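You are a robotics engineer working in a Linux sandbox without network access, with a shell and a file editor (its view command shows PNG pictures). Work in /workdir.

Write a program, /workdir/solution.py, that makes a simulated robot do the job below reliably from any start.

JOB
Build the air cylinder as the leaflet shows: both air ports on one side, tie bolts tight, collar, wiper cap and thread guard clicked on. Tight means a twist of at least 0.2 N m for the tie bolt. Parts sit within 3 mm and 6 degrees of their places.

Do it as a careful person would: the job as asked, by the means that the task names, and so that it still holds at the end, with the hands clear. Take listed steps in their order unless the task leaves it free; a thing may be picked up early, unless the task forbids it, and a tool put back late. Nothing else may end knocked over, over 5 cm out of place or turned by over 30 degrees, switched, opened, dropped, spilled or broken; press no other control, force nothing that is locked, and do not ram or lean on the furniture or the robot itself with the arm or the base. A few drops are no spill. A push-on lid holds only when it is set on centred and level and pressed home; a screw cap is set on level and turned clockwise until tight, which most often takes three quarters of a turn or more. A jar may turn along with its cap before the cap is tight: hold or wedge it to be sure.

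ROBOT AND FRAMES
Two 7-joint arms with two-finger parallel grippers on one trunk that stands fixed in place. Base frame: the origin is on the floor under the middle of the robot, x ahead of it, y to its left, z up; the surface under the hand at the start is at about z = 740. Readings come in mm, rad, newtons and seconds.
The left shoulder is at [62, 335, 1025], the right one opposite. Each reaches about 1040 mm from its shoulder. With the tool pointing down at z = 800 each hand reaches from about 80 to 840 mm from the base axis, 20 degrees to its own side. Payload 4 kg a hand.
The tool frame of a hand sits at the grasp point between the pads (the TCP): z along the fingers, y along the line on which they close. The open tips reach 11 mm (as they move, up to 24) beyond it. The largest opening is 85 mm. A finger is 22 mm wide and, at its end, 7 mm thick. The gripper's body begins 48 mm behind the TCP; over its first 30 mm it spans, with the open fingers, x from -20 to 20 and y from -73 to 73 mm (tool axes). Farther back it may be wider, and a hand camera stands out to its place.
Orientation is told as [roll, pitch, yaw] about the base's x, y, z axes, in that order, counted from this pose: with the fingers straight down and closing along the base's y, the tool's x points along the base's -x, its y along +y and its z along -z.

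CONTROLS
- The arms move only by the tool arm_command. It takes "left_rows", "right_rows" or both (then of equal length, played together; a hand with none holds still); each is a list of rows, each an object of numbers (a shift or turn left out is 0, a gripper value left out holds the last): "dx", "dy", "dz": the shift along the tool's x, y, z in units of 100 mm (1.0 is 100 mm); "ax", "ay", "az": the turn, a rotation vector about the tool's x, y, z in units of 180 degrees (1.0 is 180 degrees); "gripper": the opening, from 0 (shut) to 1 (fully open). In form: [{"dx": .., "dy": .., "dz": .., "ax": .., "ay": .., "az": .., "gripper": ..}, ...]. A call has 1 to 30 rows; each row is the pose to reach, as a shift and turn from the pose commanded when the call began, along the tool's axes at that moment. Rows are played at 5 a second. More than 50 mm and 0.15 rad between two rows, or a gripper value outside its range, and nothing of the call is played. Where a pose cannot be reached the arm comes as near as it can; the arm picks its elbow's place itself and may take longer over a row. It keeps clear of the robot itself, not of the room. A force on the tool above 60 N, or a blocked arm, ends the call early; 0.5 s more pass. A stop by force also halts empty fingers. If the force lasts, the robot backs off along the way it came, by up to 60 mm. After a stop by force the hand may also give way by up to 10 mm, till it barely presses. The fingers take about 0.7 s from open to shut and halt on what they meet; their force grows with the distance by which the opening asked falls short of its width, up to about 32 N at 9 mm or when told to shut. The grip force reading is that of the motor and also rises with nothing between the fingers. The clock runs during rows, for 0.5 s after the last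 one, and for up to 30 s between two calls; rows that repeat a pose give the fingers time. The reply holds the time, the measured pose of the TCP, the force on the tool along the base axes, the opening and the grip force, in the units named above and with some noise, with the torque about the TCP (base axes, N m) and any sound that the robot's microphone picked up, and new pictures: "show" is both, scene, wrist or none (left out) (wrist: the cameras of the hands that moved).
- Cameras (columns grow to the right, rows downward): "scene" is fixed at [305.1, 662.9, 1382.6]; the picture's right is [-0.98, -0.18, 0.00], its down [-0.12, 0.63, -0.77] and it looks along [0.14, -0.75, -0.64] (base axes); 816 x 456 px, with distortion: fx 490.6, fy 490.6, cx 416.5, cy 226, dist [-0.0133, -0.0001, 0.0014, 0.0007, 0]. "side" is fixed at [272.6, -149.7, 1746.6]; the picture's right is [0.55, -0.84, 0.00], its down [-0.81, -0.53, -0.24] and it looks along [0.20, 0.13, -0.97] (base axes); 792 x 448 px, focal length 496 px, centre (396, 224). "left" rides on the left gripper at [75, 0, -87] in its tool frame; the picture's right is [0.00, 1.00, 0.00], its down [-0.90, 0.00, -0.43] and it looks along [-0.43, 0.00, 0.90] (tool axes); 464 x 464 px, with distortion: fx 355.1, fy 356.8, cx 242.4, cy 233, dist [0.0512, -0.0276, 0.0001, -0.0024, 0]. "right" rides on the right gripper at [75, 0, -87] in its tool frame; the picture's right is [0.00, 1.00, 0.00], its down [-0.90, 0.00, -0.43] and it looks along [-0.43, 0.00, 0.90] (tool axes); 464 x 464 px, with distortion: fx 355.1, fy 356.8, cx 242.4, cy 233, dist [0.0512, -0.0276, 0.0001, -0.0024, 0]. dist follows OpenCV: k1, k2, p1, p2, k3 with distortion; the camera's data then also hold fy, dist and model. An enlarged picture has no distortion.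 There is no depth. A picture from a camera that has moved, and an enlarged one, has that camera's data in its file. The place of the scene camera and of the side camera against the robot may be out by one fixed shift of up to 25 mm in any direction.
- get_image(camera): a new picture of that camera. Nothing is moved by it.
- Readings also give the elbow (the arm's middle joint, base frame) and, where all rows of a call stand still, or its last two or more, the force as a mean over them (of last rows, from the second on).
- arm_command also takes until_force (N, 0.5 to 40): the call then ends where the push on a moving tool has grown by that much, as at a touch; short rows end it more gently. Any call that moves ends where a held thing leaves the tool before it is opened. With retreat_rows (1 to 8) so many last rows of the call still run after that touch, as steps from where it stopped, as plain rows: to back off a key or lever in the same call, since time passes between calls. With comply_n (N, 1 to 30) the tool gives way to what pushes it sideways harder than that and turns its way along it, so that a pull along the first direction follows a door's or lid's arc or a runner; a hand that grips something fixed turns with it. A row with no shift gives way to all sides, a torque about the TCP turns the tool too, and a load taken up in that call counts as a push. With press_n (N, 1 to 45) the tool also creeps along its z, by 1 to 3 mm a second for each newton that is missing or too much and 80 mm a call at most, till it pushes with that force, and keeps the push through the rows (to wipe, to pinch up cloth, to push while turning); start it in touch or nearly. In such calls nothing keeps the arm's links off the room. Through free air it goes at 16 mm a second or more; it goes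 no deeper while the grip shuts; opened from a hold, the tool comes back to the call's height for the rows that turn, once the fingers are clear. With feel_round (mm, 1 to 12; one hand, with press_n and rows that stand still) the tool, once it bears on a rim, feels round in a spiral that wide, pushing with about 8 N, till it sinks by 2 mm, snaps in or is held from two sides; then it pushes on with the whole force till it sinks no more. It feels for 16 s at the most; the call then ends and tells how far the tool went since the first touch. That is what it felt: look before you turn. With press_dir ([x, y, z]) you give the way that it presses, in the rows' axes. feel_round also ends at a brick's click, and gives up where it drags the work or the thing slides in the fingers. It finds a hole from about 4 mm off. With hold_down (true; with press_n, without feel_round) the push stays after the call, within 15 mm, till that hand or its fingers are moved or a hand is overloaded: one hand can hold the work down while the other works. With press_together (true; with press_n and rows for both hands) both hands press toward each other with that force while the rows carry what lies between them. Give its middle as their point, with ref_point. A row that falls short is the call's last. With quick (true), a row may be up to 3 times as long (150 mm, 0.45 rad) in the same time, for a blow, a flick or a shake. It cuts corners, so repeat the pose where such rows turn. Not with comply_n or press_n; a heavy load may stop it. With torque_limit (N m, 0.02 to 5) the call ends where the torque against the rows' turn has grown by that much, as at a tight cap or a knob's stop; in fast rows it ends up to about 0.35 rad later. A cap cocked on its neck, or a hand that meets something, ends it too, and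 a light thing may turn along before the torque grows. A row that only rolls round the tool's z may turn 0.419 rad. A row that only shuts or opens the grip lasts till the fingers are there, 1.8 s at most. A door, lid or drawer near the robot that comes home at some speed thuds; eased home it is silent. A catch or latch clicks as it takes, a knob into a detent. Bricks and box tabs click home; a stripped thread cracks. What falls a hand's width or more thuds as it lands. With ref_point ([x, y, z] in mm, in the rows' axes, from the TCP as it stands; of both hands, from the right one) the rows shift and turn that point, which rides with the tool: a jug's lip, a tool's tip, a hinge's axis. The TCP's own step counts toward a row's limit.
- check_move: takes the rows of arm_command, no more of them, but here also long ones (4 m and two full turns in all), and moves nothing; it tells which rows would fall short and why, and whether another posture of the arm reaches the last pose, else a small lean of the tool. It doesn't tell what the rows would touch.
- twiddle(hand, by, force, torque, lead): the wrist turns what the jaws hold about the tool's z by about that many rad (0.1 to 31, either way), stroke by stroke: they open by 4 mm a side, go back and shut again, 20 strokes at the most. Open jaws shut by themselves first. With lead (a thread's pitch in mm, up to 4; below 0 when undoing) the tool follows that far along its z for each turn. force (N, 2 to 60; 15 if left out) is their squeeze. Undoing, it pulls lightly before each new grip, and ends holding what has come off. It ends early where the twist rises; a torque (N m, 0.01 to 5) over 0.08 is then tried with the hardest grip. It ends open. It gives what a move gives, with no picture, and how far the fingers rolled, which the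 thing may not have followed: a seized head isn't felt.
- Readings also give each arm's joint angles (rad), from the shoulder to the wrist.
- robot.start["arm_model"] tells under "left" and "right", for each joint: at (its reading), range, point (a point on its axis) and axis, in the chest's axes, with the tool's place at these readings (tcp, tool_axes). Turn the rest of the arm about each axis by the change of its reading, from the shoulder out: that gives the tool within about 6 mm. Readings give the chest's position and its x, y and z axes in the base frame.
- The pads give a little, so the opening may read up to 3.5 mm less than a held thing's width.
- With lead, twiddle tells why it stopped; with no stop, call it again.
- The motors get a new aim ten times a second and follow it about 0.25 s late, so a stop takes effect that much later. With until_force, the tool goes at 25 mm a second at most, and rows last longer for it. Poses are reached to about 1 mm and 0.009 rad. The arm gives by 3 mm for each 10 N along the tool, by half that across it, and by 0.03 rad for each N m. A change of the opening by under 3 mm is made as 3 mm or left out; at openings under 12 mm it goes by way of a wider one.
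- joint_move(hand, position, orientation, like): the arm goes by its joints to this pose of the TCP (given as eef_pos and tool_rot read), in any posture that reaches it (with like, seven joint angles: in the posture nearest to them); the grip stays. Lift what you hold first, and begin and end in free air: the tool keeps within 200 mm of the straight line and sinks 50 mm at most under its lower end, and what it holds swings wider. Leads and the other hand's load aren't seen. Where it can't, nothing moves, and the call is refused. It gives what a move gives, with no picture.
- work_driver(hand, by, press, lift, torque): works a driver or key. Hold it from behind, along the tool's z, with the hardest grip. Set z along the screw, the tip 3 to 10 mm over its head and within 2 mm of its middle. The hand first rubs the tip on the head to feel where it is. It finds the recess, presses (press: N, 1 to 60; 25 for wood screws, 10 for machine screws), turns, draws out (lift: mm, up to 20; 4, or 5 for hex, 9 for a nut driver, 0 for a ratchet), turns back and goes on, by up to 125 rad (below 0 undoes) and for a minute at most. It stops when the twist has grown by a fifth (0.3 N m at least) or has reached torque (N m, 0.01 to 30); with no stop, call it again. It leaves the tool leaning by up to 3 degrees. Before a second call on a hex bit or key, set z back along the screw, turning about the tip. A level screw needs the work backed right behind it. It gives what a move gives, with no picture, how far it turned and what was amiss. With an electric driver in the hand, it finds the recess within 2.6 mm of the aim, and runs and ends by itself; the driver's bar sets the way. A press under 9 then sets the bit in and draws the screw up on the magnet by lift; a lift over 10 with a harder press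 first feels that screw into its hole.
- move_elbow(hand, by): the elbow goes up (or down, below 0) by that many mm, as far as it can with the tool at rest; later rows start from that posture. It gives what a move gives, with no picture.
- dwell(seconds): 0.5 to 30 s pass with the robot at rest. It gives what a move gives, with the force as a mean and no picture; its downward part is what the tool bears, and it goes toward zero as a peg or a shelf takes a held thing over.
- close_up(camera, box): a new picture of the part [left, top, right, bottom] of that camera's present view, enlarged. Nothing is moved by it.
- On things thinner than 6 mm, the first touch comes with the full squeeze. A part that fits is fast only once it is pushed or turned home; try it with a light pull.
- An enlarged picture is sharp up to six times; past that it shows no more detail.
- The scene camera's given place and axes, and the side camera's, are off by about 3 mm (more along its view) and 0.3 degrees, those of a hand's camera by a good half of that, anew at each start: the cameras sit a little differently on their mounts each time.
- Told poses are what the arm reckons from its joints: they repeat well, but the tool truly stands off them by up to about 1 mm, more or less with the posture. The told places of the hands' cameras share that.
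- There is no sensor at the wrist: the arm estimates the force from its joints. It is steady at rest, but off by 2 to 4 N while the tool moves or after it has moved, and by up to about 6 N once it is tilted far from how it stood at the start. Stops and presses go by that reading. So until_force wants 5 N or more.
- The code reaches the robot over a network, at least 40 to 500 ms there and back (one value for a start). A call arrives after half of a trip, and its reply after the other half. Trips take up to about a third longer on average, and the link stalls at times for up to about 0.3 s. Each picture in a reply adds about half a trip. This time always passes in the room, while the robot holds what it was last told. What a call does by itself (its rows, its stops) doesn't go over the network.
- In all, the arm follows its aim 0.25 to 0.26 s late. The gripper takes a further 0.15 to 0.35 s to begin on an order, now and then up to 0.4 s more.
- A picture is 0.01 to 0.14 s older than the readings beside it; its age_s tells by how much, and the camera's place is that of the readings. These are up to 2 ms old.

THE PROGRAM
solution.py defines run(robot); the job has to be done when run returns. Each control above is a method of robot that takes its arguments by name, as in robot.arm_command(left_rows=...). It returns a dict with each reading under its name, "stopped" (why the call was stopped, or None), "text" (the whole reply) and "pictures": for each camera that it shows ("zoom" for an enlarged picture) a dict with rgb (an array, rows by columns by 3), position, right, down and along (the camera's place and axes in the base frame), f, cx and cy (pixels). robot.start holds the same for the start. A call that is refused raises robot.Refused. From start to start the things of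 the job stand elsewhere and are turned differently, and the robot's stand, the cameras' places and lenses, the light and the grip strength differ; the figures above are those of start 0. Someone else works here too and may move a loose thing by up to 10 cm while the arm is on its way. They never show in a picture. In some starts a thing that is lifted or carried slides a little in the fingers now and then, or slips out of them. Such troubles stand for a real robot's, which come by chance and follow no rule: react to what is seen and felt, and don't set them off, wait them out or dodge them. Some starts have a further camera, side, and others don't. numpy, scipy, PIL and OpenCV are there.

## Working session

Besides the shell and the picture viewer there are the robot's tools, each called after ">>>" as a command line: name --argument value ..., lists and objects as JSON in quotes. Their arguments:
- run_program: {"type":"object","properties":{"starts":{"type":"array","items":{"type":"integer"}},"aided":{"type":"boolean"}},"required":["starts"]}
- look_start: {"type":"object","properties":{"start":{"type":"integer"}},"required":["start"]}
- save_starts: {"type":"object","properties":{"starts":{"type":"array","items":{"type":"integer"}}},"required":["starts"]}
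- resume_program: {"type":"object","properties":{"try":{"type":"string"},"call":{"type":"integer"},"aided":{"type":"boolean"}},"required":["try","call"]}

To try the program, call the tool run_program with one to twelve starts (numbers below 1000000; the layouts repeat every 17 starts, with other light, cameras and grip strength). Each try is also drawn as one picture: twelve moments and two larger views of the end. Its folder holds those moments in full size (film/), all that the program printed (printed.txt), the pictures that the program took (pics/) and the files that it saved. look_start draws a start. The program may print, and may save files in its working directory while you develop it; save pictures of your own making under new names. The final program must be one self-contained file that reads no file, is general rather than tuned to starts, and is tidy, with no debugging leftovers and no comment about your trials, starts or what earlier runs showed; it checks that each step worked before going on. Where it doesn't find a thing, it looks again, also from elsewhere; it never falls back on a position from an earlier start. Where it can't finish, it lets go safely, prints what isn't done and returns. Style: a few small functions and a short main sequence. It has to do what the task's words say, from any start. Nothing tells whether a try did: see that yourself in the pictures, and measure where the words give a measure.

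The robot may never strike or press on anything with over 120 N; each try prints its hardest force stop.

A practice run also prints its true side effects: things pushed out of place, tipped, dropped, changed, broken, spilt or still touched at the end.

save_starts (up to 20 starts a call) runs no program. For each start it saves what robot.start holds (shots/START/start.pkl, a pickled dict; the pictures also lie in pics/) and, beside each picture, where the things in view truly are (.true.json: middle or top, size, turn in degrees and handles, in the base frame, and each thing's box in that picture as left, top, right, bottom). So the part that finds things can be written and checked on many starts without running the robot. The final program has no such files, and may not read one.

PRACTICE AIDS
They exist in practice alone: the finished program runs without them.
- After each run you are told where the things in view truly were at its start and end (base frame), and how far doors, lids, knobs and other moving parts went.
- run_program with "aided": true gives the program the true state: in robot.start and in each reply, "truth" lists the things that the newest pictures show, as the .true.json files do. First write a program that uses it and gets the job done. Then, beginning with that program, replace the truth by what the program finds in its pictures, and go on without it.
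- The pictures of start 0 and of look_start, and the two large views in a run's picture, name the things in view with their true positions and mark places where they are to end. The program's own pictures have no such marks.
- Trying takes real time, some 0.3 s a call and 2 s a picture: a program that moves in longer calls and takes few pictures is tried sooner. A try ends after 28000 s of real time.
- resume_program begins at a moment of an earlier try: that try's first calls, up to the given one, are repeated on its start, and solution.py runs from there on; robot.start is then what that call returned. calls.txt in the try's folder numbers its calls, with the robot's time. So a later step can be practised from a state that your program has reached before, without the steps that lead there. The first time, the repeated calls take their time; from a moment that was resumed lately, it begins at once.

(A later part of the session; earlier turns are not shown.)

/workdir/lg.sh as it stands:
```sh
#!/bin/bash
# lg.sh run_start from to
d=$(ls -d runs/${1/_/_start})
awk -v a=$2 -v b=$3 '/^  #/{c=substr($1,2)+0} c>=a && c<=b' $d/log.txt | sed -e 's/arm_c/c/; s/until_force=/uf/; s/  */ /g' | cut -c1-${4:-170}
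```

View /workdir/start0/pics/000_scene.png

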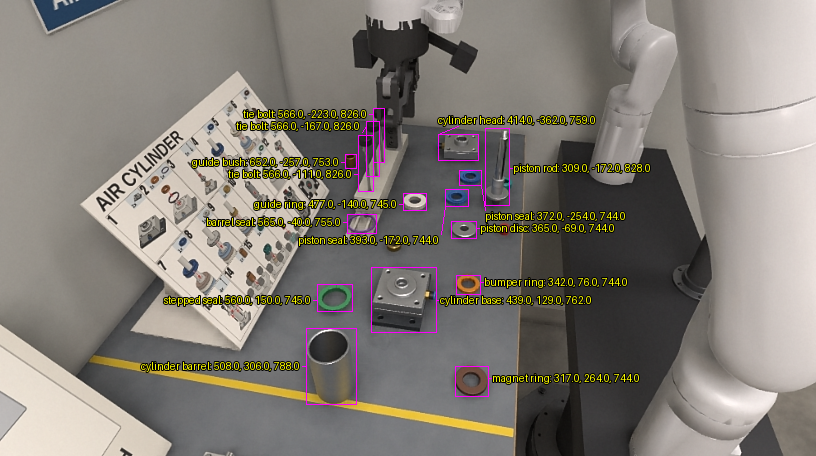

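```bash
cd /workdir; cat ol.py mont.py t4.py
```

```text
# offline helpers
import json,glob,os,time,numpy as np,cv2
from mont import montage
from lay import truth
np.set_printoptions(precision=2,suppress=True,linewidth=200)
def src(*names):
    g={}
    exec(compile(''.join(open(f).read() for f in sorted(glob.glob('src/*.py')) if not names or os.path.basename(f)[0] in names),'all','exec'),g); return g
def load(f):
    f=f.replace('.png','').replace('.json','')
    p={k:(np.array(v) if isinstance(v,list) else v) for k,v in json.load(open(f+'.json')).items()}
    p['rgb']=cv2.imread(f+'.png')[:,:,::-1].copy(); return p
def surveys():
    for d in sorted(glob.glob('runs/025_*')+glob.glob('runs/026_*')):
        s=int(d.split('start')[1]); yield s,[load(f) for f in sorted(glob.glob(d+'/pics/*.png')) if '/000_' not in f]
NAMES={'cylinder base':'base','cylinder barrel':'barrel','cylinder head':'head'}
def true_parts(s):
    out=[]
    for t in truth(s%17):
        n=NAMES.get(t['name'],t['name']); c=np.array([*t['centre'][:2],t['foot_top_z'][0]],float); a=np.radians(t['yaw'])
        if n in('base','head'):
            out.append((n,c,a,t))
        else: out.append((n,c,a,t))
    return out
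def draw(v,items,s=1.5):
    im=cv2.resize(v.told['rgb'][:,:,::-1],None,fx=s,fy=s,interpolation=cv2.INTER_CUBIC)
    for S,c,Q,col in items:
        P,uv,n=v.outline(S,np.array(c,float),Q)
        for u in uv: cv2.circle(im,tuple(np.round(((u+0.5)*s-0.5)*8).astype(int)),7,col,-1,cv2.LINE_AA,3)
    return im
import sys, cv2, numpy as np
def montage(files, out, cols=3, scale=1.0, labels=None):
    ims=[cv2.imread(f) if isinstance(f,str) else f for f in files]
    ims=[cv2.resize(i,None,fx=scale,fy=scale,interpolation=cv2.INTER_AREA if scale<1 else cv2.INTER_CUBIC) for i in ims]
    h=max(i.shape[0] for i in ims); w=max(i.shape[1] for i in ims)
    rows=(len(ims)+cols-1)//cols
    M=np.zeros((rows*h,cols*w,3),np.uint8)
    for k,i in enumerate(ims):
        r,c=divmod(k,cols); M[r*h:r*h+i.shape[0],c*w:c*w+i.shape[1]]=i
        lab=labels[k] if labels else (files[k].split('/')[-1][:-4] if isinstance(files[k],str) else str(k))
        cv2.putText(M,lab,(c*w+4,r*h+14),0,0.45,(0,255,255),1)
    cv2.imwrite(out,M)
if __name__=='__main__':
    montage(sys.argv[4:],sys.argv[1],int(sys.argv[2]),float(sys.argv[3]))
# offline planner test
from ol import *
G=src(); globals().update(G)
import pickle,sys
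class FR:
    class Refused(Exception): pass
    start=pickle.load(open('shots/0/start.pkl','rb'))
B=pickle.load(open('benches.pkl','rb'))
def mk(s):
    c=Cell(FR()); b=c.bench; b.rack,b.leaflet=B[s][:2]; b.loose=[Part(*t) for t in B[s][2]]; b.built=[Part(*t) for t in B[s][3]]
    for a in c.arms: a.at=a.rest*1.
    return c
def lean(plan,part): 
    R=tool_pose(plan.grasp,part)[1]; return np.arccos(-R[2,2])
def one(s):
    c=mk(s); b=c.bench; out=[]; t0=time.time()
    base=b.base
    out.append(f'L{s%17} base {base.at[:2].round()} rem {remoteness(c,base.at):.0f}')
    if remoteness(c,base.at)>80:
        p,g=plan_aside(c,base); out.append(f'MOVE {g.at[:2].round()} {p.cost:.1f}'); b.built[0]=g
    line=[]
    for name,h,*corner in [*STACK,*[('tie bolt',30,k) for k in CROSSWISE],*TOP]:
        goal=seat(b,name,h,*corner); entry=max(x[:,2].max() for p in b.built for x in p.solids()) if name!='tie bolt' else 897
        plan,part=min(((plan_carry(c,p,goal,entry,RECIPES[name]),p) for p in b.loose if p.name==name),key=lambda t:t[0].cost)
        line.append(f'{name.split()[-1][:3]}:'+(f'{plan.arm.hand[0]}{plan.cost:.1f}'+(f'/{lean(plan,part):.2f}' if lean(plan,part)>0.01 else '') if plan.arm else 'NONE'+str(part.at[:2].round())))
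        if plan.cost>8:
            d,g=plan_aside(c,part)
            if d.cost<plan.cost-6: b.loose.remove(part); b.loose.append(g); line[-1]+=f'[aside {d.cost:.1f}/{lean(d,part):.2f} {g.at[:2].round()}'; part=g; plan=plan_carry(c,g,goal,entry,RECIPES[name]); line[-1]+=f' then {plan.cost:.1f}]'
        b.loose.remove(part)
        k=plan_look(c,c.arms,goal.point([0,0,goal.shape.face[2]]),SPINS,(0.3,.15,.45,0),(200,240,280,330))[0]
        if k>3: line[-1]+=f'(look {k:.1f})'
        b.built.append(goal)
    return ' '.join(out+[' '.join(line)+f' t{time.time()-t0:.0f}'])
if __name__=='__main__':
    from multiprocessing import Pool
    for r in Pool(os.cpu_count()).imap(one,sorted(B,key=lambda s:s%17)): print(r,flush=True)
```

```bash
cd /workdir && grep -n "====\|!!" runs/032_start3[4-7]/log.txt | cut -c1-170
```

```text
runs/032_start34/log.txt:1:==== step 0 get_ready () call 0 t 0 real 0
runs/032_start34/log.txt:75:==== step 1 mount ('barrel seal', 34) call 59 t 165.6 real 74
runs/032_start34/log.txt:112:==== step 2 mount ('bumper ring', 40) call 83 t 225.0 real 97
runs/032_start34/log.txt:148:==== step 3 mount ('piston rod', 24) call 106 t 282.9 real 118
runs/032_start34/log.txt:186:==== step 4 mount ('piston seal', 53) call 131 t 348.2 real 144
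runs/032_start34/log.txt:202:!! Trouble: it found no way there; nothing moved
runs/032_start34/log.txt:286:==== step 5 mount ('guide ring', 62) call 206 t 541.2 real 217
runs/032_start34/log.txt:304:!! Trouble: it found no way there; nothing moved
runs/032_start34/log.txt:307:!! Trouble: it found no way there; nothing moved
runs/032_start34/log.txt:310:!! Trouble: it found no way there; nothing moved
runs/032_start34/log.txt:313:!! Trouble: it found no way there; nothing moved
runs/032_start34/log.txt:316:!! Trouble: it found no way there; nothing moved
runs/032_start34/log.txt:319:!! Trouble: it found no way there; nothing moved
runs/032_start34/log.txt:320:!! Not done: mount the guide ring; mount the magnet ring; mount the piston seal; mount the piston disc; mount the collar; mount the barrel; m
runs/032_start34/log.txt:323:!! The hands could not be parked: it found no way there; nothing moved
runs/032_start35/log.txt:1:==== step 0 get_ready () call 0 t 0 real 0
runs/032_start35/log.txt:75:==== step 1 mount ('barrel seal', 34) call 59 t 173.3 real 77
runs/032_start35/log.txt:104:!! Trouble: the left hand falls short of its goal
runs/032_start35/log.txt:188:==== step 2 mount ('bumper ring', 40) call 143 t 372.2 real 157
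runs/032_start35/log.txt:246:==== step 3 mount ('piston rod', 24) call 182 t 479.6 real 195
runs/032_start35/log.txt:287:==== step 4 mount ('piston seal', 53) call 210 t 542.1 real 219
runs/032_start35/log.txt:324:==== step 5 mount ('guide ring', 62) call 234 t 599.0 real 243
runs/032_start35/log.txt:340:!! Trouble: it found no way there; nothing moved
runs/032_start35/log.txt:344:!! Trouble: the guide ring slipped out of the fingers
runs/032_start35/log.txt:398:!! Trouble: it found no way there; nothing moved
runs/032_start35/log.txt:481:==== step 6 mount ('magnet ring', 72) call 353 t 880.3 real 354
runs/032_start35/log.txt:495:!! Trouble: the magnet ring slipped out of the fingers
runs/032_start35/log.txt:574:==== step 7 mount ('piston seal', 80) call 423 t 1044.7 real 410
runs/032_start35/log.txt:613:==== step 8 mount ('piston disc', 89) call 449 t 1109.3 real 433
runs/032_start35/log.txt:649:==== step 9 mount ('collar', 98) call 472 t 1173.8 real 456
runs/032_start35/log.txt:707:==== step 10 mount ('barrel', 38) call 511 t 1266.8 real 498
runs/032_start35/log.txt:744:==== step 11 mount ('stepped seal', 128) call 535 t 1326.6 real 518
runs/032_start35/log.txt:772:!! Trouble: the stepped seal is not seen in the fingers
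runs/032_start35/log.txt:776:!! Trouble: the stepped seal slipped out of the fingers
runs/032_start35/log.txt:816:!! Trouble: the stepped seal is not found
runs/032_start35/log.txt:858:!! Trouble: the stepped seal is not found
runs/032_start35/log.txt:898:!! Trouble: the stepped seal is not found
runs/032_start35/log.txt:938:!! Trouble: the stepped seal is not found
runs/032_start35/log.txt:939:!! Not done: mount the stepped seal; mount the head; set in tie bolt 1; set in tie bolt 2; set in tie bolt 3; set in tie bolt 4; tighten the 
runs/032_start36/log.txt:1:==== step 0 get_ready () call 0 t 0 real 0
runs/032_start36/log.txt:75:==== step 1 mount ('barrel seal', 34) call 59 t 156.5 real 68
runs/032_start36/log.txt:89:!! Trouble: the right hand falls short of its goal
runs/032_start36/log.txt:145:!! Trouble: the right hand falls short of its goal
runs/032_start36/log.txt:228:==== step 2 mount ('bumper ring', 40) call 179 t 429.3 real 171
runs/032_start36/log.txt:264:==== step 3 mount ('piston rod', 24) call 202 t 477.3 real 191
runs/032_start36/log.txt:304:==== step 4 mount ('piston seal', 53) call 229 t 539.1 real 216
runs/032_start36/log.txt:320:!! Trouble: it found no way there; nothing moved
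runs/032_start36/log.txt:323:!! Trouble: it found no way there; nothing moved
runs/032_start36/log.txt:326:!! Trouble: it found no way there; nothing moved
runs/032_start36/log.txt:329:!! Trouble: it found no way there; nothing moved
runs/032_start36/log.txt:332:!! Trouble: it found no way there; nothing moved
runs/032_start36/log.txt:335:!! Trouble: it found no way there; nothing moved
runs/032_start36/log.txt:336:!! Not done: mount the piston seal; mount the guide ring; mount the magnet ring; mount the piston seal; mount the piston disc; mount the coll
runs/032_start36/log.txt:339:!! The hands could not be parked: it found no way there; nothing moved
runs/032_start37/log.txt:1:==== step 0 get_ready () call 0 t 0 real 0
runs/032_start37/log.txt:75:==== step 1 mount ('barrel seal', 34) call 59 t 168.8 real 74
runs/032_start37/log.txt:113:==== step 2 mount ('bumper ring', 40) call 84 t 234.7 real 98
runs/032_start37/log.txt:172:!! Trouble: the bumper ring is not home
runs/032_start37/log.txt:228:!! Trouble: the bumper ring is not home
runs/032_start37/log.txt:288:!! Trouble: the bumper ring is not seen on the cylinder
runs/032_start37/log.txt:328:!! Trouble: the bumper ring is not found
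runs/032_start37/log.txt:368:!! Trouble: the bumper ring is not found
runs/032_start37/log.txt:408:!! Trouble: the bumper ring is not found
runs/032_start37/log.txt:409:!! Not done: mount the bumper ring; mount the piston rod; mount the piston seal; mount the guide ring; mount the magnet ring; mount the pisto
```

```bash
cd /workdir && ls runs/032_start35 && ./lg.sh 032_37 84 125 200 && ./lg.sh 032_35 152 168 200
```

```text
calls.txt
dev.pkl
film
film.png
log.txt
pics
printed.txt
solution.py
 #84 close_up right
 fit barrel seal [515.98 18.54 774.48] moved [ 0.03 0.02 -1.02] rot [ -0.8 1.9 175.8] score 0.64 col 0.44 vis 0.65
<< inspect (array([-0.37, 0.52, 0.48]), array([-0.8, 1.9, 0.1]))
 judged 0.28 dz 1.5 col 0.47 vis 0.76
==== step 2 mount ('bumper ring', 40) call 84 t 234.7 real 98
>> pick bumper ring [590.42 229.72 740. ] left cost 0.5 lean 0.0 rise 0
 #85 c r t237.2 n4 p[471.1, 17.5, 973.5] F[-0.7, 1.0, 0.3] w85.2
 #86 joint r t244.3 n0 p[239.9, -330.2, 1119.6] F[-1.0, 0.8, 1.0] w85.2
 #87 c r t245.3 n2 uf12 p[240.1, -330.1, 1119.6] F[-1.0, 0.5, 1.0] w85.2
 #88 joint l t252.5 n0 p[590.1, 230.0, 970.3] F[0.6, 1.3, -1.0] w85.2
 #89 c l t259.6 n5 uf12 p[590.0, 229.9, 814.8] F[1.2, 1.1, 1.7] w54.3
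 #90 close_up left
 fit bumper ring [591.73 228.87 740.08] moved [ 1.31 -0.85 0.08] rot [-0. 0. 0.] score 0.69 col 0.72 vis 1.00
 #91 c l t260.9 n2 p[591.2, 229.4, 805.2] F[1.8, 0.3, 0.9] w54.3
 #92 c l t263.9 n12 uf6 p[591.4, 228.4, 765.2] F[1.0, 2.2, -0.4] w54.3
 #93 c l t266.2 n4 p[592.2, 229.2, 765.7] F[0.4, 2.4, -1.3] w30.3
 #94 c l t268.0 n6 p[591.7, 229.0, 785.6] F[0.3, 1.2, -1.0] w30.3
 #95 c l t269.5 n4 p[592.3, 229.2, 815.4] F[1.1, 1.3, -1.1] w30.3
>> put goal [516.35 18.02 780. ] entry 785
 #96 c l t271.3 n6 p[591.5, 229.4, 986.6] F[0.3, 1.0, -1.1] w30.3
 #97 joint l t279.9 n0 p[516.0, 18.0, 985.5] F[0.0, 1.8, -0.9] w30.3
 #98 c l t287.3 n6 uf12 p[515.6, 18.5, 822.6] F[0.5, 1.5, -1.0] w30.3
>> measure_load 
 #99 close_up left
 fit bumper ring [514.19 18.96 795.22] moved [-1.97 0.5 -1.76] rot [ 0.3 1. 137.5] score 0.62 col 0.70 vis 0.90
<< load [-1.45 -0.29 27.38] world tilt [ 0.3 1. 130.3]
 #100 close_up left
 fit base [517.27 14.96 739.75] moved [ 0.92 -3.06 -0.25] rot [ 0. -0. 175.] score 0.86 col 0.52 vis 0.27
 #101 c l t289.1 n2 p[517.4, 18.2, 818.5] F[1.1, 0.9, -0.6] w30.3
 #102 c l t290.3 n3 uf6 p[517.6, 18.0, 814.1] F[1.4, 0.8, -0.1] w30.3
 #103 c l t292.4 n4 p[517.6, 18.0, 814.0] F[1.4, 0.9, 0.1] w54.0
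 #104 c l t294.0 n5 p[517.7, 18.0, 838.6] F[0.8, 1.4, -0.9] w54.0
>> inspect 
 #105 c l t295.9 n5 p[516.7, 17.7, 971.4] F[1.0, 0.5, 0.2] w54.0
 #106 joint l t303.7 n0 p[472.7, 6.8, 973.4] F[0.5, 1.5, -0.9] w54.0
 #107 c l t307.8 n4 uf12 p[472.5, 6.5, 890.4] F[0.8, 1.3, 0.8] w84.9
 #108 close_up left
 fit base [516.91 15.03 740.41] moved [ 0.56 -2.99 0.41] rot [ -0. -0. 175.] score 0.84 col 0.80 vis 0.48
 #109 close_up left
 fit bumper ring [516.91 17.42 784.06] moved [ 0.4 -0.21 0.06] rot [-9. 3.2 44. ] score 0.70 col 0.52 vis 1.00
<< inspect (array([-0. , 2.39, 4.06]), array([ -9. , 3.2, -131. ]))
 judged 0.29 dz 4.0 col 0.53 vis 1.00
>> press_home 
 #110 c l t312.0 n4 p[472.9, 6.6, 973.7] F[1.1, 2.7, -0.5] w84.9
 #111 joint l t319.2 n0 p[516.6, 15.2, 970.4] F[0.4, -1.5, -0.5] w84.9
 #112 c l t325.4 n5 uf12 p[516.8, 14.7, 836.2] F[-0.1, 0.1, 1.1] w38.4
 #113 c l t327.3 n4 p[516.8, 14.7, 836.3] F[0.0, 0.2, 1.2] w27.3
 #114 c l t330.0 n11 uf6 p[516.5, 13.3, 815.9] F[1.4, -0.3, 1.4] w27.6 STOP stopped in row 11 (left hand): the force on the tool changed by as muc
 #115 c l t332.5 n9 press_n=25 p[517.2, 12.7, 812.0] F[-4.1, 2.6, 25.3] w28.8
 #116 c l t333.7 n3 p[516.8, 13.2, 812.8] F[2.4, -0.8, 2.0] w27.6
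 #117 c l t334.6 n3 p[517.0, 12.9, 824.7] F[2.0, -0.1, -1.3] w27.3 STOP stopped in row 2 (left hand): the held thing left the tool; the comman
 #118 c l t335.6 n2 p[517.4, 13.0, 827.2] F[1.8, -0.2, -0.9] w27.3
 #119 c l t337.5 n4 p[517.4, 13.0, 827.1] F[1.8, -0.3, -0.8] w38.4
>> inspect 
 #120 c l t339.4 n5 p[517.4, 12.5, 971.4] F[1.1, 1.2, -1.3] w38.4
 #121 joint l t346.7 n0 p[473.7, 3.7, 973.8] F[1.0, 1.0, 0.1] w38.4
 #122 c l t350.9 n4 uf12 p[473.4, 3.1, 890.4] F[1.6, 0.6, 1.5] w85.2
 #123 close_up left
 fit base [517. 15.35 740.36] moved [0.09 0.32 0.36] rot [ -0. -0. 175.] score 0.84 col 0.73 vis 0.48
 #124 close_up left
 fit bumper ring [516.29 18.8 784.97] moved [ 1.79 0.86 -2.03] rot [-9.9 2. 44.9] score 0.71 col 0.51 vis 1.00
<< inspect (array([-0.71, 3.46, 4.97]), array([ -9.9, 2. , -130. ]))
 judged 0.25 dz 7.0 col 0.57 vis 1.00
!! Trouble: the bumper ring is not home
>> survey 
 #125 c l t355.1 n4 p[473.6, 3.3, 973.5] F[1.5, 1.0, -1.2] w85.2
 #152 c l t399.7 n4 p[440.8, 287.3, 766.3] F[1.3, 0.1, 1.2] w32.0
 #153 c l t401.6 n6 p[441.2, 287.5, 785.7] F[1.5, 0.5, -2.1] w32.0
 #154 c l t403.2 n4 p[440.2, 287.6, 815.4] F[1.7, -0.2, -1.4] w32.0
>> put goal [450.71 57.64 780. ] entry 785
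 #155 c l t405.2 n6 p[440.3, 287.3, 986.8] F[1.3, 0.8, -1.4] w32.0
 #156 joint l t407.6 n0 p[447.1, 56.9, 986.5] F[1.3, 0.0, -1.0] w32.0
 #157 c l t415.0 n6 uf12 p[446.7, 57.6, 823.4] F[0.4, 0.1, 0.1] w32.0
>> measure_load 
 #158 close_up left
 fit bumper ring [450.41 57.11 796.82] moved [-0.4 -0.66 -0.1 ] rot [-0.1 0.3 -2.1] score 0.63 col 0.75 vis 0.89
<< load [ 5.58 0.42 26.25] world tilt [-0.1 0.3 -2.1]
 #159 close_up left
 fit base [450.63 54.75 739.75] moved [-0.08 -2.89 -0.25] rot [ 0. -0. 177.6] score 0.84 col 0.56 vis 0.28
 #160 c l t417.3 n2 p[447.1, 58.1, 818.2] F[0.8, 0.3, -0.7] w32.0
 #161 c l t418.7 n3 uf6 p[447.2, 58.0, 813.1] F[1.2, -0.4, 0.3] w32.0
 #162 c l t420.6 n4 p[447.1, 57.9, 812.9] F[1.4, 0.5, 0.5] w53.6
 #163 c l t422.4 n5 p[446.9, 57.8, 838.4] F[2.2, -0.1, -1.4] w53.6
>> inspect 
 #164 c l t424.5 n5 p[447.0, 57.8, 972.1] F[2.0, -0.1, 0.4] w53.6
 #165 joint l t432.2 n0 p[407.0, 45.5, 973.2] F[1.6, 0.2, 0.0] w53.6
 #166 c l t436.5 n4 uf12 p[407.1, 46.0, 890.7] F[0.6, -0.1, -1.1] w85.2
 #167 close_up left
 fit base [449.91 54.99 740.27] moved [-0.8 -2.65 0.27] rot [ -0. -0. 177.6] score 0.80 col 0.65 vis 0.48
 #168 close_up left
 fit bumper ring [449.84 56.96 783.99] moved [ 0.64 -0.33 -0.01] rot [-8.7 3.5 43.9] score 0.64 col 0.53 vis 1.00
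<< inspect (array([-0.06, 1.97, 3.99]), array([ -8.7, 3.5, -133.7]))
 judged 0.28 dz 4.0 col 0.54 vis 1.00
>> press_home 
```

```bash
cd /workdir && for s in 34 35 36 37; do echo == $s; awk '/close_up/{h=$3} /fit base/{print h, $0}' runs/032_start$s/log.txt | sed -e 's/  */ /g; s/moved.*rot/rot/' | head -22 | cut -c1-110; grep "<< cal" runs/032_start$s/log.txt; done
```

```text
== 34
left fit base [449.11 128.04 739.29] rot [ -0. -0.1 -179.2] score 0.74 col 0.99 vis 1.00
left fit base [448.98 129.01 738.98] rot [ -0. -0.1 -179.2] score 0.83 col 0.92 vis 1.00
left fit base [446.67 129.5 739.31] rot [ 0.1 -0. -179.2] score 0.85 col 0.96 vis 1.00
left fit base [446.51 127.67 739.68] rot [ -0. 0.1 -179.2] score 0.68 col 1.00 vis 1.00
left fit base [447.54 128.25 739.99] rot [ -0. -0. -179.2] score 0.75 col 0.82 vis 0.45
left fit base [446.7 127.92 740.25] rot [ -0. -0. -179.1] score 0.76 col 0.63 vis 1.00
left fit base [447.88 128.67 739.8 ] rot [ 0. -0. -179.2] score 0.87 col 0.52 vis 0.28
left fit base [447.02 127.75 740.25] rot [ -0. -0. -179.1] score 0.83 col 0.84 vis 0.48
right fit base [447.15 127.49 740.05] rot [ -0. -0. -179.2] score 0.79 col 0.92 vis 0.37
right fit base [447.04 127.91 739.27] rot [ 0. -0. -179.2] score 0.75 col 0.61 vis 0.48
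right fit base [446.95 127.83 739.17] rot [ -0. -0. -179.2] score 0.90 col 0.50 vis 0.40
left fit base [446.77 127.99 740.43] rot [ -0. -0. -179.1] score 0.80 col 0.94 vis 0.46
left fit base [447.53 129.56 740.06] rot [ -0. 0. -179.1] score 0.79 col 0.99 vis 0.10
left fit base [446.86 128.01 740.46] rot [ -0. -0. -179.1] score 0.70 col 0.93 vis 0.46
<< cal [-0.48 -0.29 -0.07  0.08  0.06 -0.01]
<< cal [ 0.83 -0.84 -0.97 -0.16  0.11 -0.  ]
== 35
right fit base [449.9 60.01 743.66] rot [ -0. 0. 177.9] score 0.71 col 1.00 vis 1.00
right fit base [448.44 55.99 743.14] rot [ -0. -0.2 178. ] score 0.83 col 0.99 vis 1.00
right fit base [451.41 54.9 743.21] rot [ 0.2 -0.2 177.9] score 0.84 col 0.97 vis 1.00
right fit base [453.08 58.41 743.81] rot [ 0.2 -0. 177.9] score 0.66 col 1.00 vis 1.00
left fit base [452.42 54.53 738.55] rot [ 0.1 -0. 177.7] score 0.72 col 0.99 vis 1.00
left fit base [451.39 56.22 738.45] rot [ -0. -0. 177.6] score 0.81 col 0.99 vis 1.00
left fit base [449.09 55.86 738.71] rot [ -0. -0. 177.6] score 0.82 col 0.97 vis 1.00
left fit base [449.56 53.44 738.98] rot [ 0. -0.1 177.6] score 0.64 col 1.00 vis 1.00
left fit base [450.62 54.7 739.8 ] rot [ -0. -0. 177.6] score 0.77 col 0.87 vis 0.37
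right fit base [450.37 57.83 740.04] rot [ 0. -0. 178.1] score 0.76 col 0.97 vis 1.00
right fit base [450.08 57.08 739.91] rot [ 0. -0. 178.] score 0.80 col 0.99 vis 1.00
right fit base [450.21 57.16 740.07] rot [ 0. -0. 178.] score 0.77 col 0.89 vis 0.37
right fit base [450.71 57.64 740.29] rot [ 0. -0. 178.] score 0.83 col 0.60 vis 1.00
left fit base [450.63 54.75 739.75] rot [ 0. -0. 177.6] score 0.84 col 0.56 vis 0.28
left fit base [449.91 54.99 740.27] rot [ -0. -0. 177.6] score 0.80 col 0.65 vis 0.48
left fit base [450.17 54.8 740.04] rot [ -0. 0. 177.6] score 0.81 col 0.87 vis 0.48
right fit base [450.79 57.36 740.04] rot [ 0. -0. 178.] score 0.78 col 0.66 vis 0.40
right fit base [450.62 57.67 740.2 ] rot [ 0. -0. 178.] score 0.84 col 0.78 vis 0.48
right fit base [451.41 58.03 740.08] rot [ -0. -0. 178.2] score 0.90 col 0.99 vis 0.11
right fit base [450.77 57.66 740.02] rot [ 0. -0. 178.] score 0.76 col 0.68 vis 0.46
right fit base [450.74 57.57 740.17] rot [ 0. -0. 178.1] score 0.85 col 0.68 vis 0.42
right fit base [450.16 57.02 739.92] rot [ 0. -0. 178.] score 0.88 col 0.75 vis 0.40
<< cal [-2.52 -0.85  3.25 -0.06 -0.01 -0.01]
<< cal [ 1.31 -0.73 -1.72  0.01 -0.12 -0.01]
== 36
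left fit base [537.54 79.89 741.81] rot [ 0.1 0. 160.7] score 0.76 col 1.00 vis 1.00
left fit base [537.92 78.74 741.48] rot [ -0.1 0. 160.7] score 0.84 col 0.99 vis 1.00
left fit base [539.15 79.44 741.44] rot [ -0.1 -0.1 160.6] score 0.87 col 1.00 vis 1.00
left fit base [539.14 80.65 742.07] rot [ -0. -0.1 160.7] score 0.69 col 1.00 vis 1.00
right fit base [538.5 80.25 739.24] rot [ -0. -0. 160.8] score 0.76 col 0.99 vis 1.00
left fit base [538.33 80.08 740.09] rot [ 0. 0. 160.7] score 0.72 col 1.00 vis 1.00
right fit base [538.39 80.29 739.35] rot [ 0. -0. 160.8] score 0.76 col 0.99 vis 1.00
left fit base [538.08 80.09 740.44] rot [ 0. -0. 160.7] score 0.71 col 1.00 vis 1.00
right fit base [538.6 80.32 739.55] rot [ -0. -0. 160.8] score 0.79 col 0.79 vis 0.36
right fit base [538.67 80.25 739.34] rot [ 0. -0. 160.8] score 0.84 col 0.52 vis 1.00
right fit base [538.57 80.27 739.52] rot [ 0. -0. 160.8] score 0.86 col 0.79 vis 0.27
right fit base [538.6 80.23 739.38] rot [ 0. -0. 160.8] score 0.89 col 0.78 vis 0.48
right fit base [538.39 79.71 739.98] rot [ -0. 0. 160.8] score 0.78 col 0.99 vis 0.26
right fit base [538.74 80.24 739.56] rot [ 0. -0. 160.8] score 0.76 col 0.78 vis 0.48
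<< cal [ 2.03  1.98 -2.61  0.14  0.17  0.01]
<< cal [-0.22 -0.15  1.78 -0.09 -0.12 -0.  ]
== 37
right fit base [514.42 16.53 741.5 ] rot [ 0. -0.1 175.7] score 0.69 col 1.00 vis 1.00
right fit base [517.7 15.31 741.32] rot [ 0.1 -0.2 175.8] score 0.83 col 0.98 vis 1.00
right fit base [518.48 18.55 741.56] rot [ 0.3 -0.1 175.7] score 0.83 col 0.98 vis 1.00
right fit base [515.87 19.34 741.61] rot [ 0.1 -0. 175.7] score 0.66 col 1.00 vis 1.00
left fit base [518.87 15.56 739.57] rot [ -0. -0.1 175.1] score 0.76 col 1.00 vis 1.00
left fit base [517.82 16.54 739.21] rot [ -0.1 -0.1 175. ] score 0.83 col 1.00 vis 1.00
left fit base [515.75 15.27 739.36] rot [ 0.1 -0.1 175. ] score 0.85 col 0.98 vis 1.00
left fit base [516.96 13.5 739.62] rot [ 0. 0.1 175. ] score 0.70 col 1.00 vis 1.00
right fit base [516.41 17.6 739.84] rot [ 0. -0. 175.9] score 0.78 col 0.84 vis 0.35
right fit base [516.35 18.02 740.38] rot [ -0. -0. 175.7] score 0.73 col 0.62 vis 1.00
left fit base [517.27 14.96 739.75] rot [ 0. -0. 175.] score 0.86 col 0.52 vis 0.27
left fit base [516.91 15.03 740.41] rot [ -0. -0. 175.] score 0.84 col 0.80 vis 0.48
left fit base [517. 15.35 740.36] rot [ -0. -0. 175.] score 0.84 col 0.73 vis 0.48
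right fit base [516.43 17.94 740.8 ] rot [ -0. -0. 175.7] score 0.80 col 0.58 vis 0.48
right fit base [516.42 17.87 740.59] rot [ -0. -0. 175.7] score 0.81 col 0.78 vis 0.48
right fit base [516.37 18.05 740.68] rot [ -0. -0. 175.7] score 0.80 col 0.73 vis 0.48
right fit base [516.53 18.12 740.61] rot [ -0. -0. 175.7] score 0.80 col 0.91 vis 0.48
right fit base [516.19 18.28 740.3 ] rot [ 0. -0. 175.9] score 0.86 col 0.76 vis 0.48
right fit base [516.41 18.23 740.7 ] rot [ -0. -0. 175.7] score 0.81 col 0.90 vis 0.48
right fit base [516.11 18.42 740.11] rot [ 0. -0. 175.9] score 0.86 col 0.78 vis 0.48
right fit base [516.6 18.08 740.79] rot [ -0. -0. 175.7] score 0.81 col 0.90 vis 0.48
right fit base [516.33 18.71 739.9 ] rot [ 0. -0. 175.9] score 0.87 col 0.79 vis 0.48
<< cal [ 0.94  1.18  2.14 -0.02 -0.02  0.  ]
<< cal [ 0.08 -1.19 -1.14 -0.    0.1   0.  ]
```

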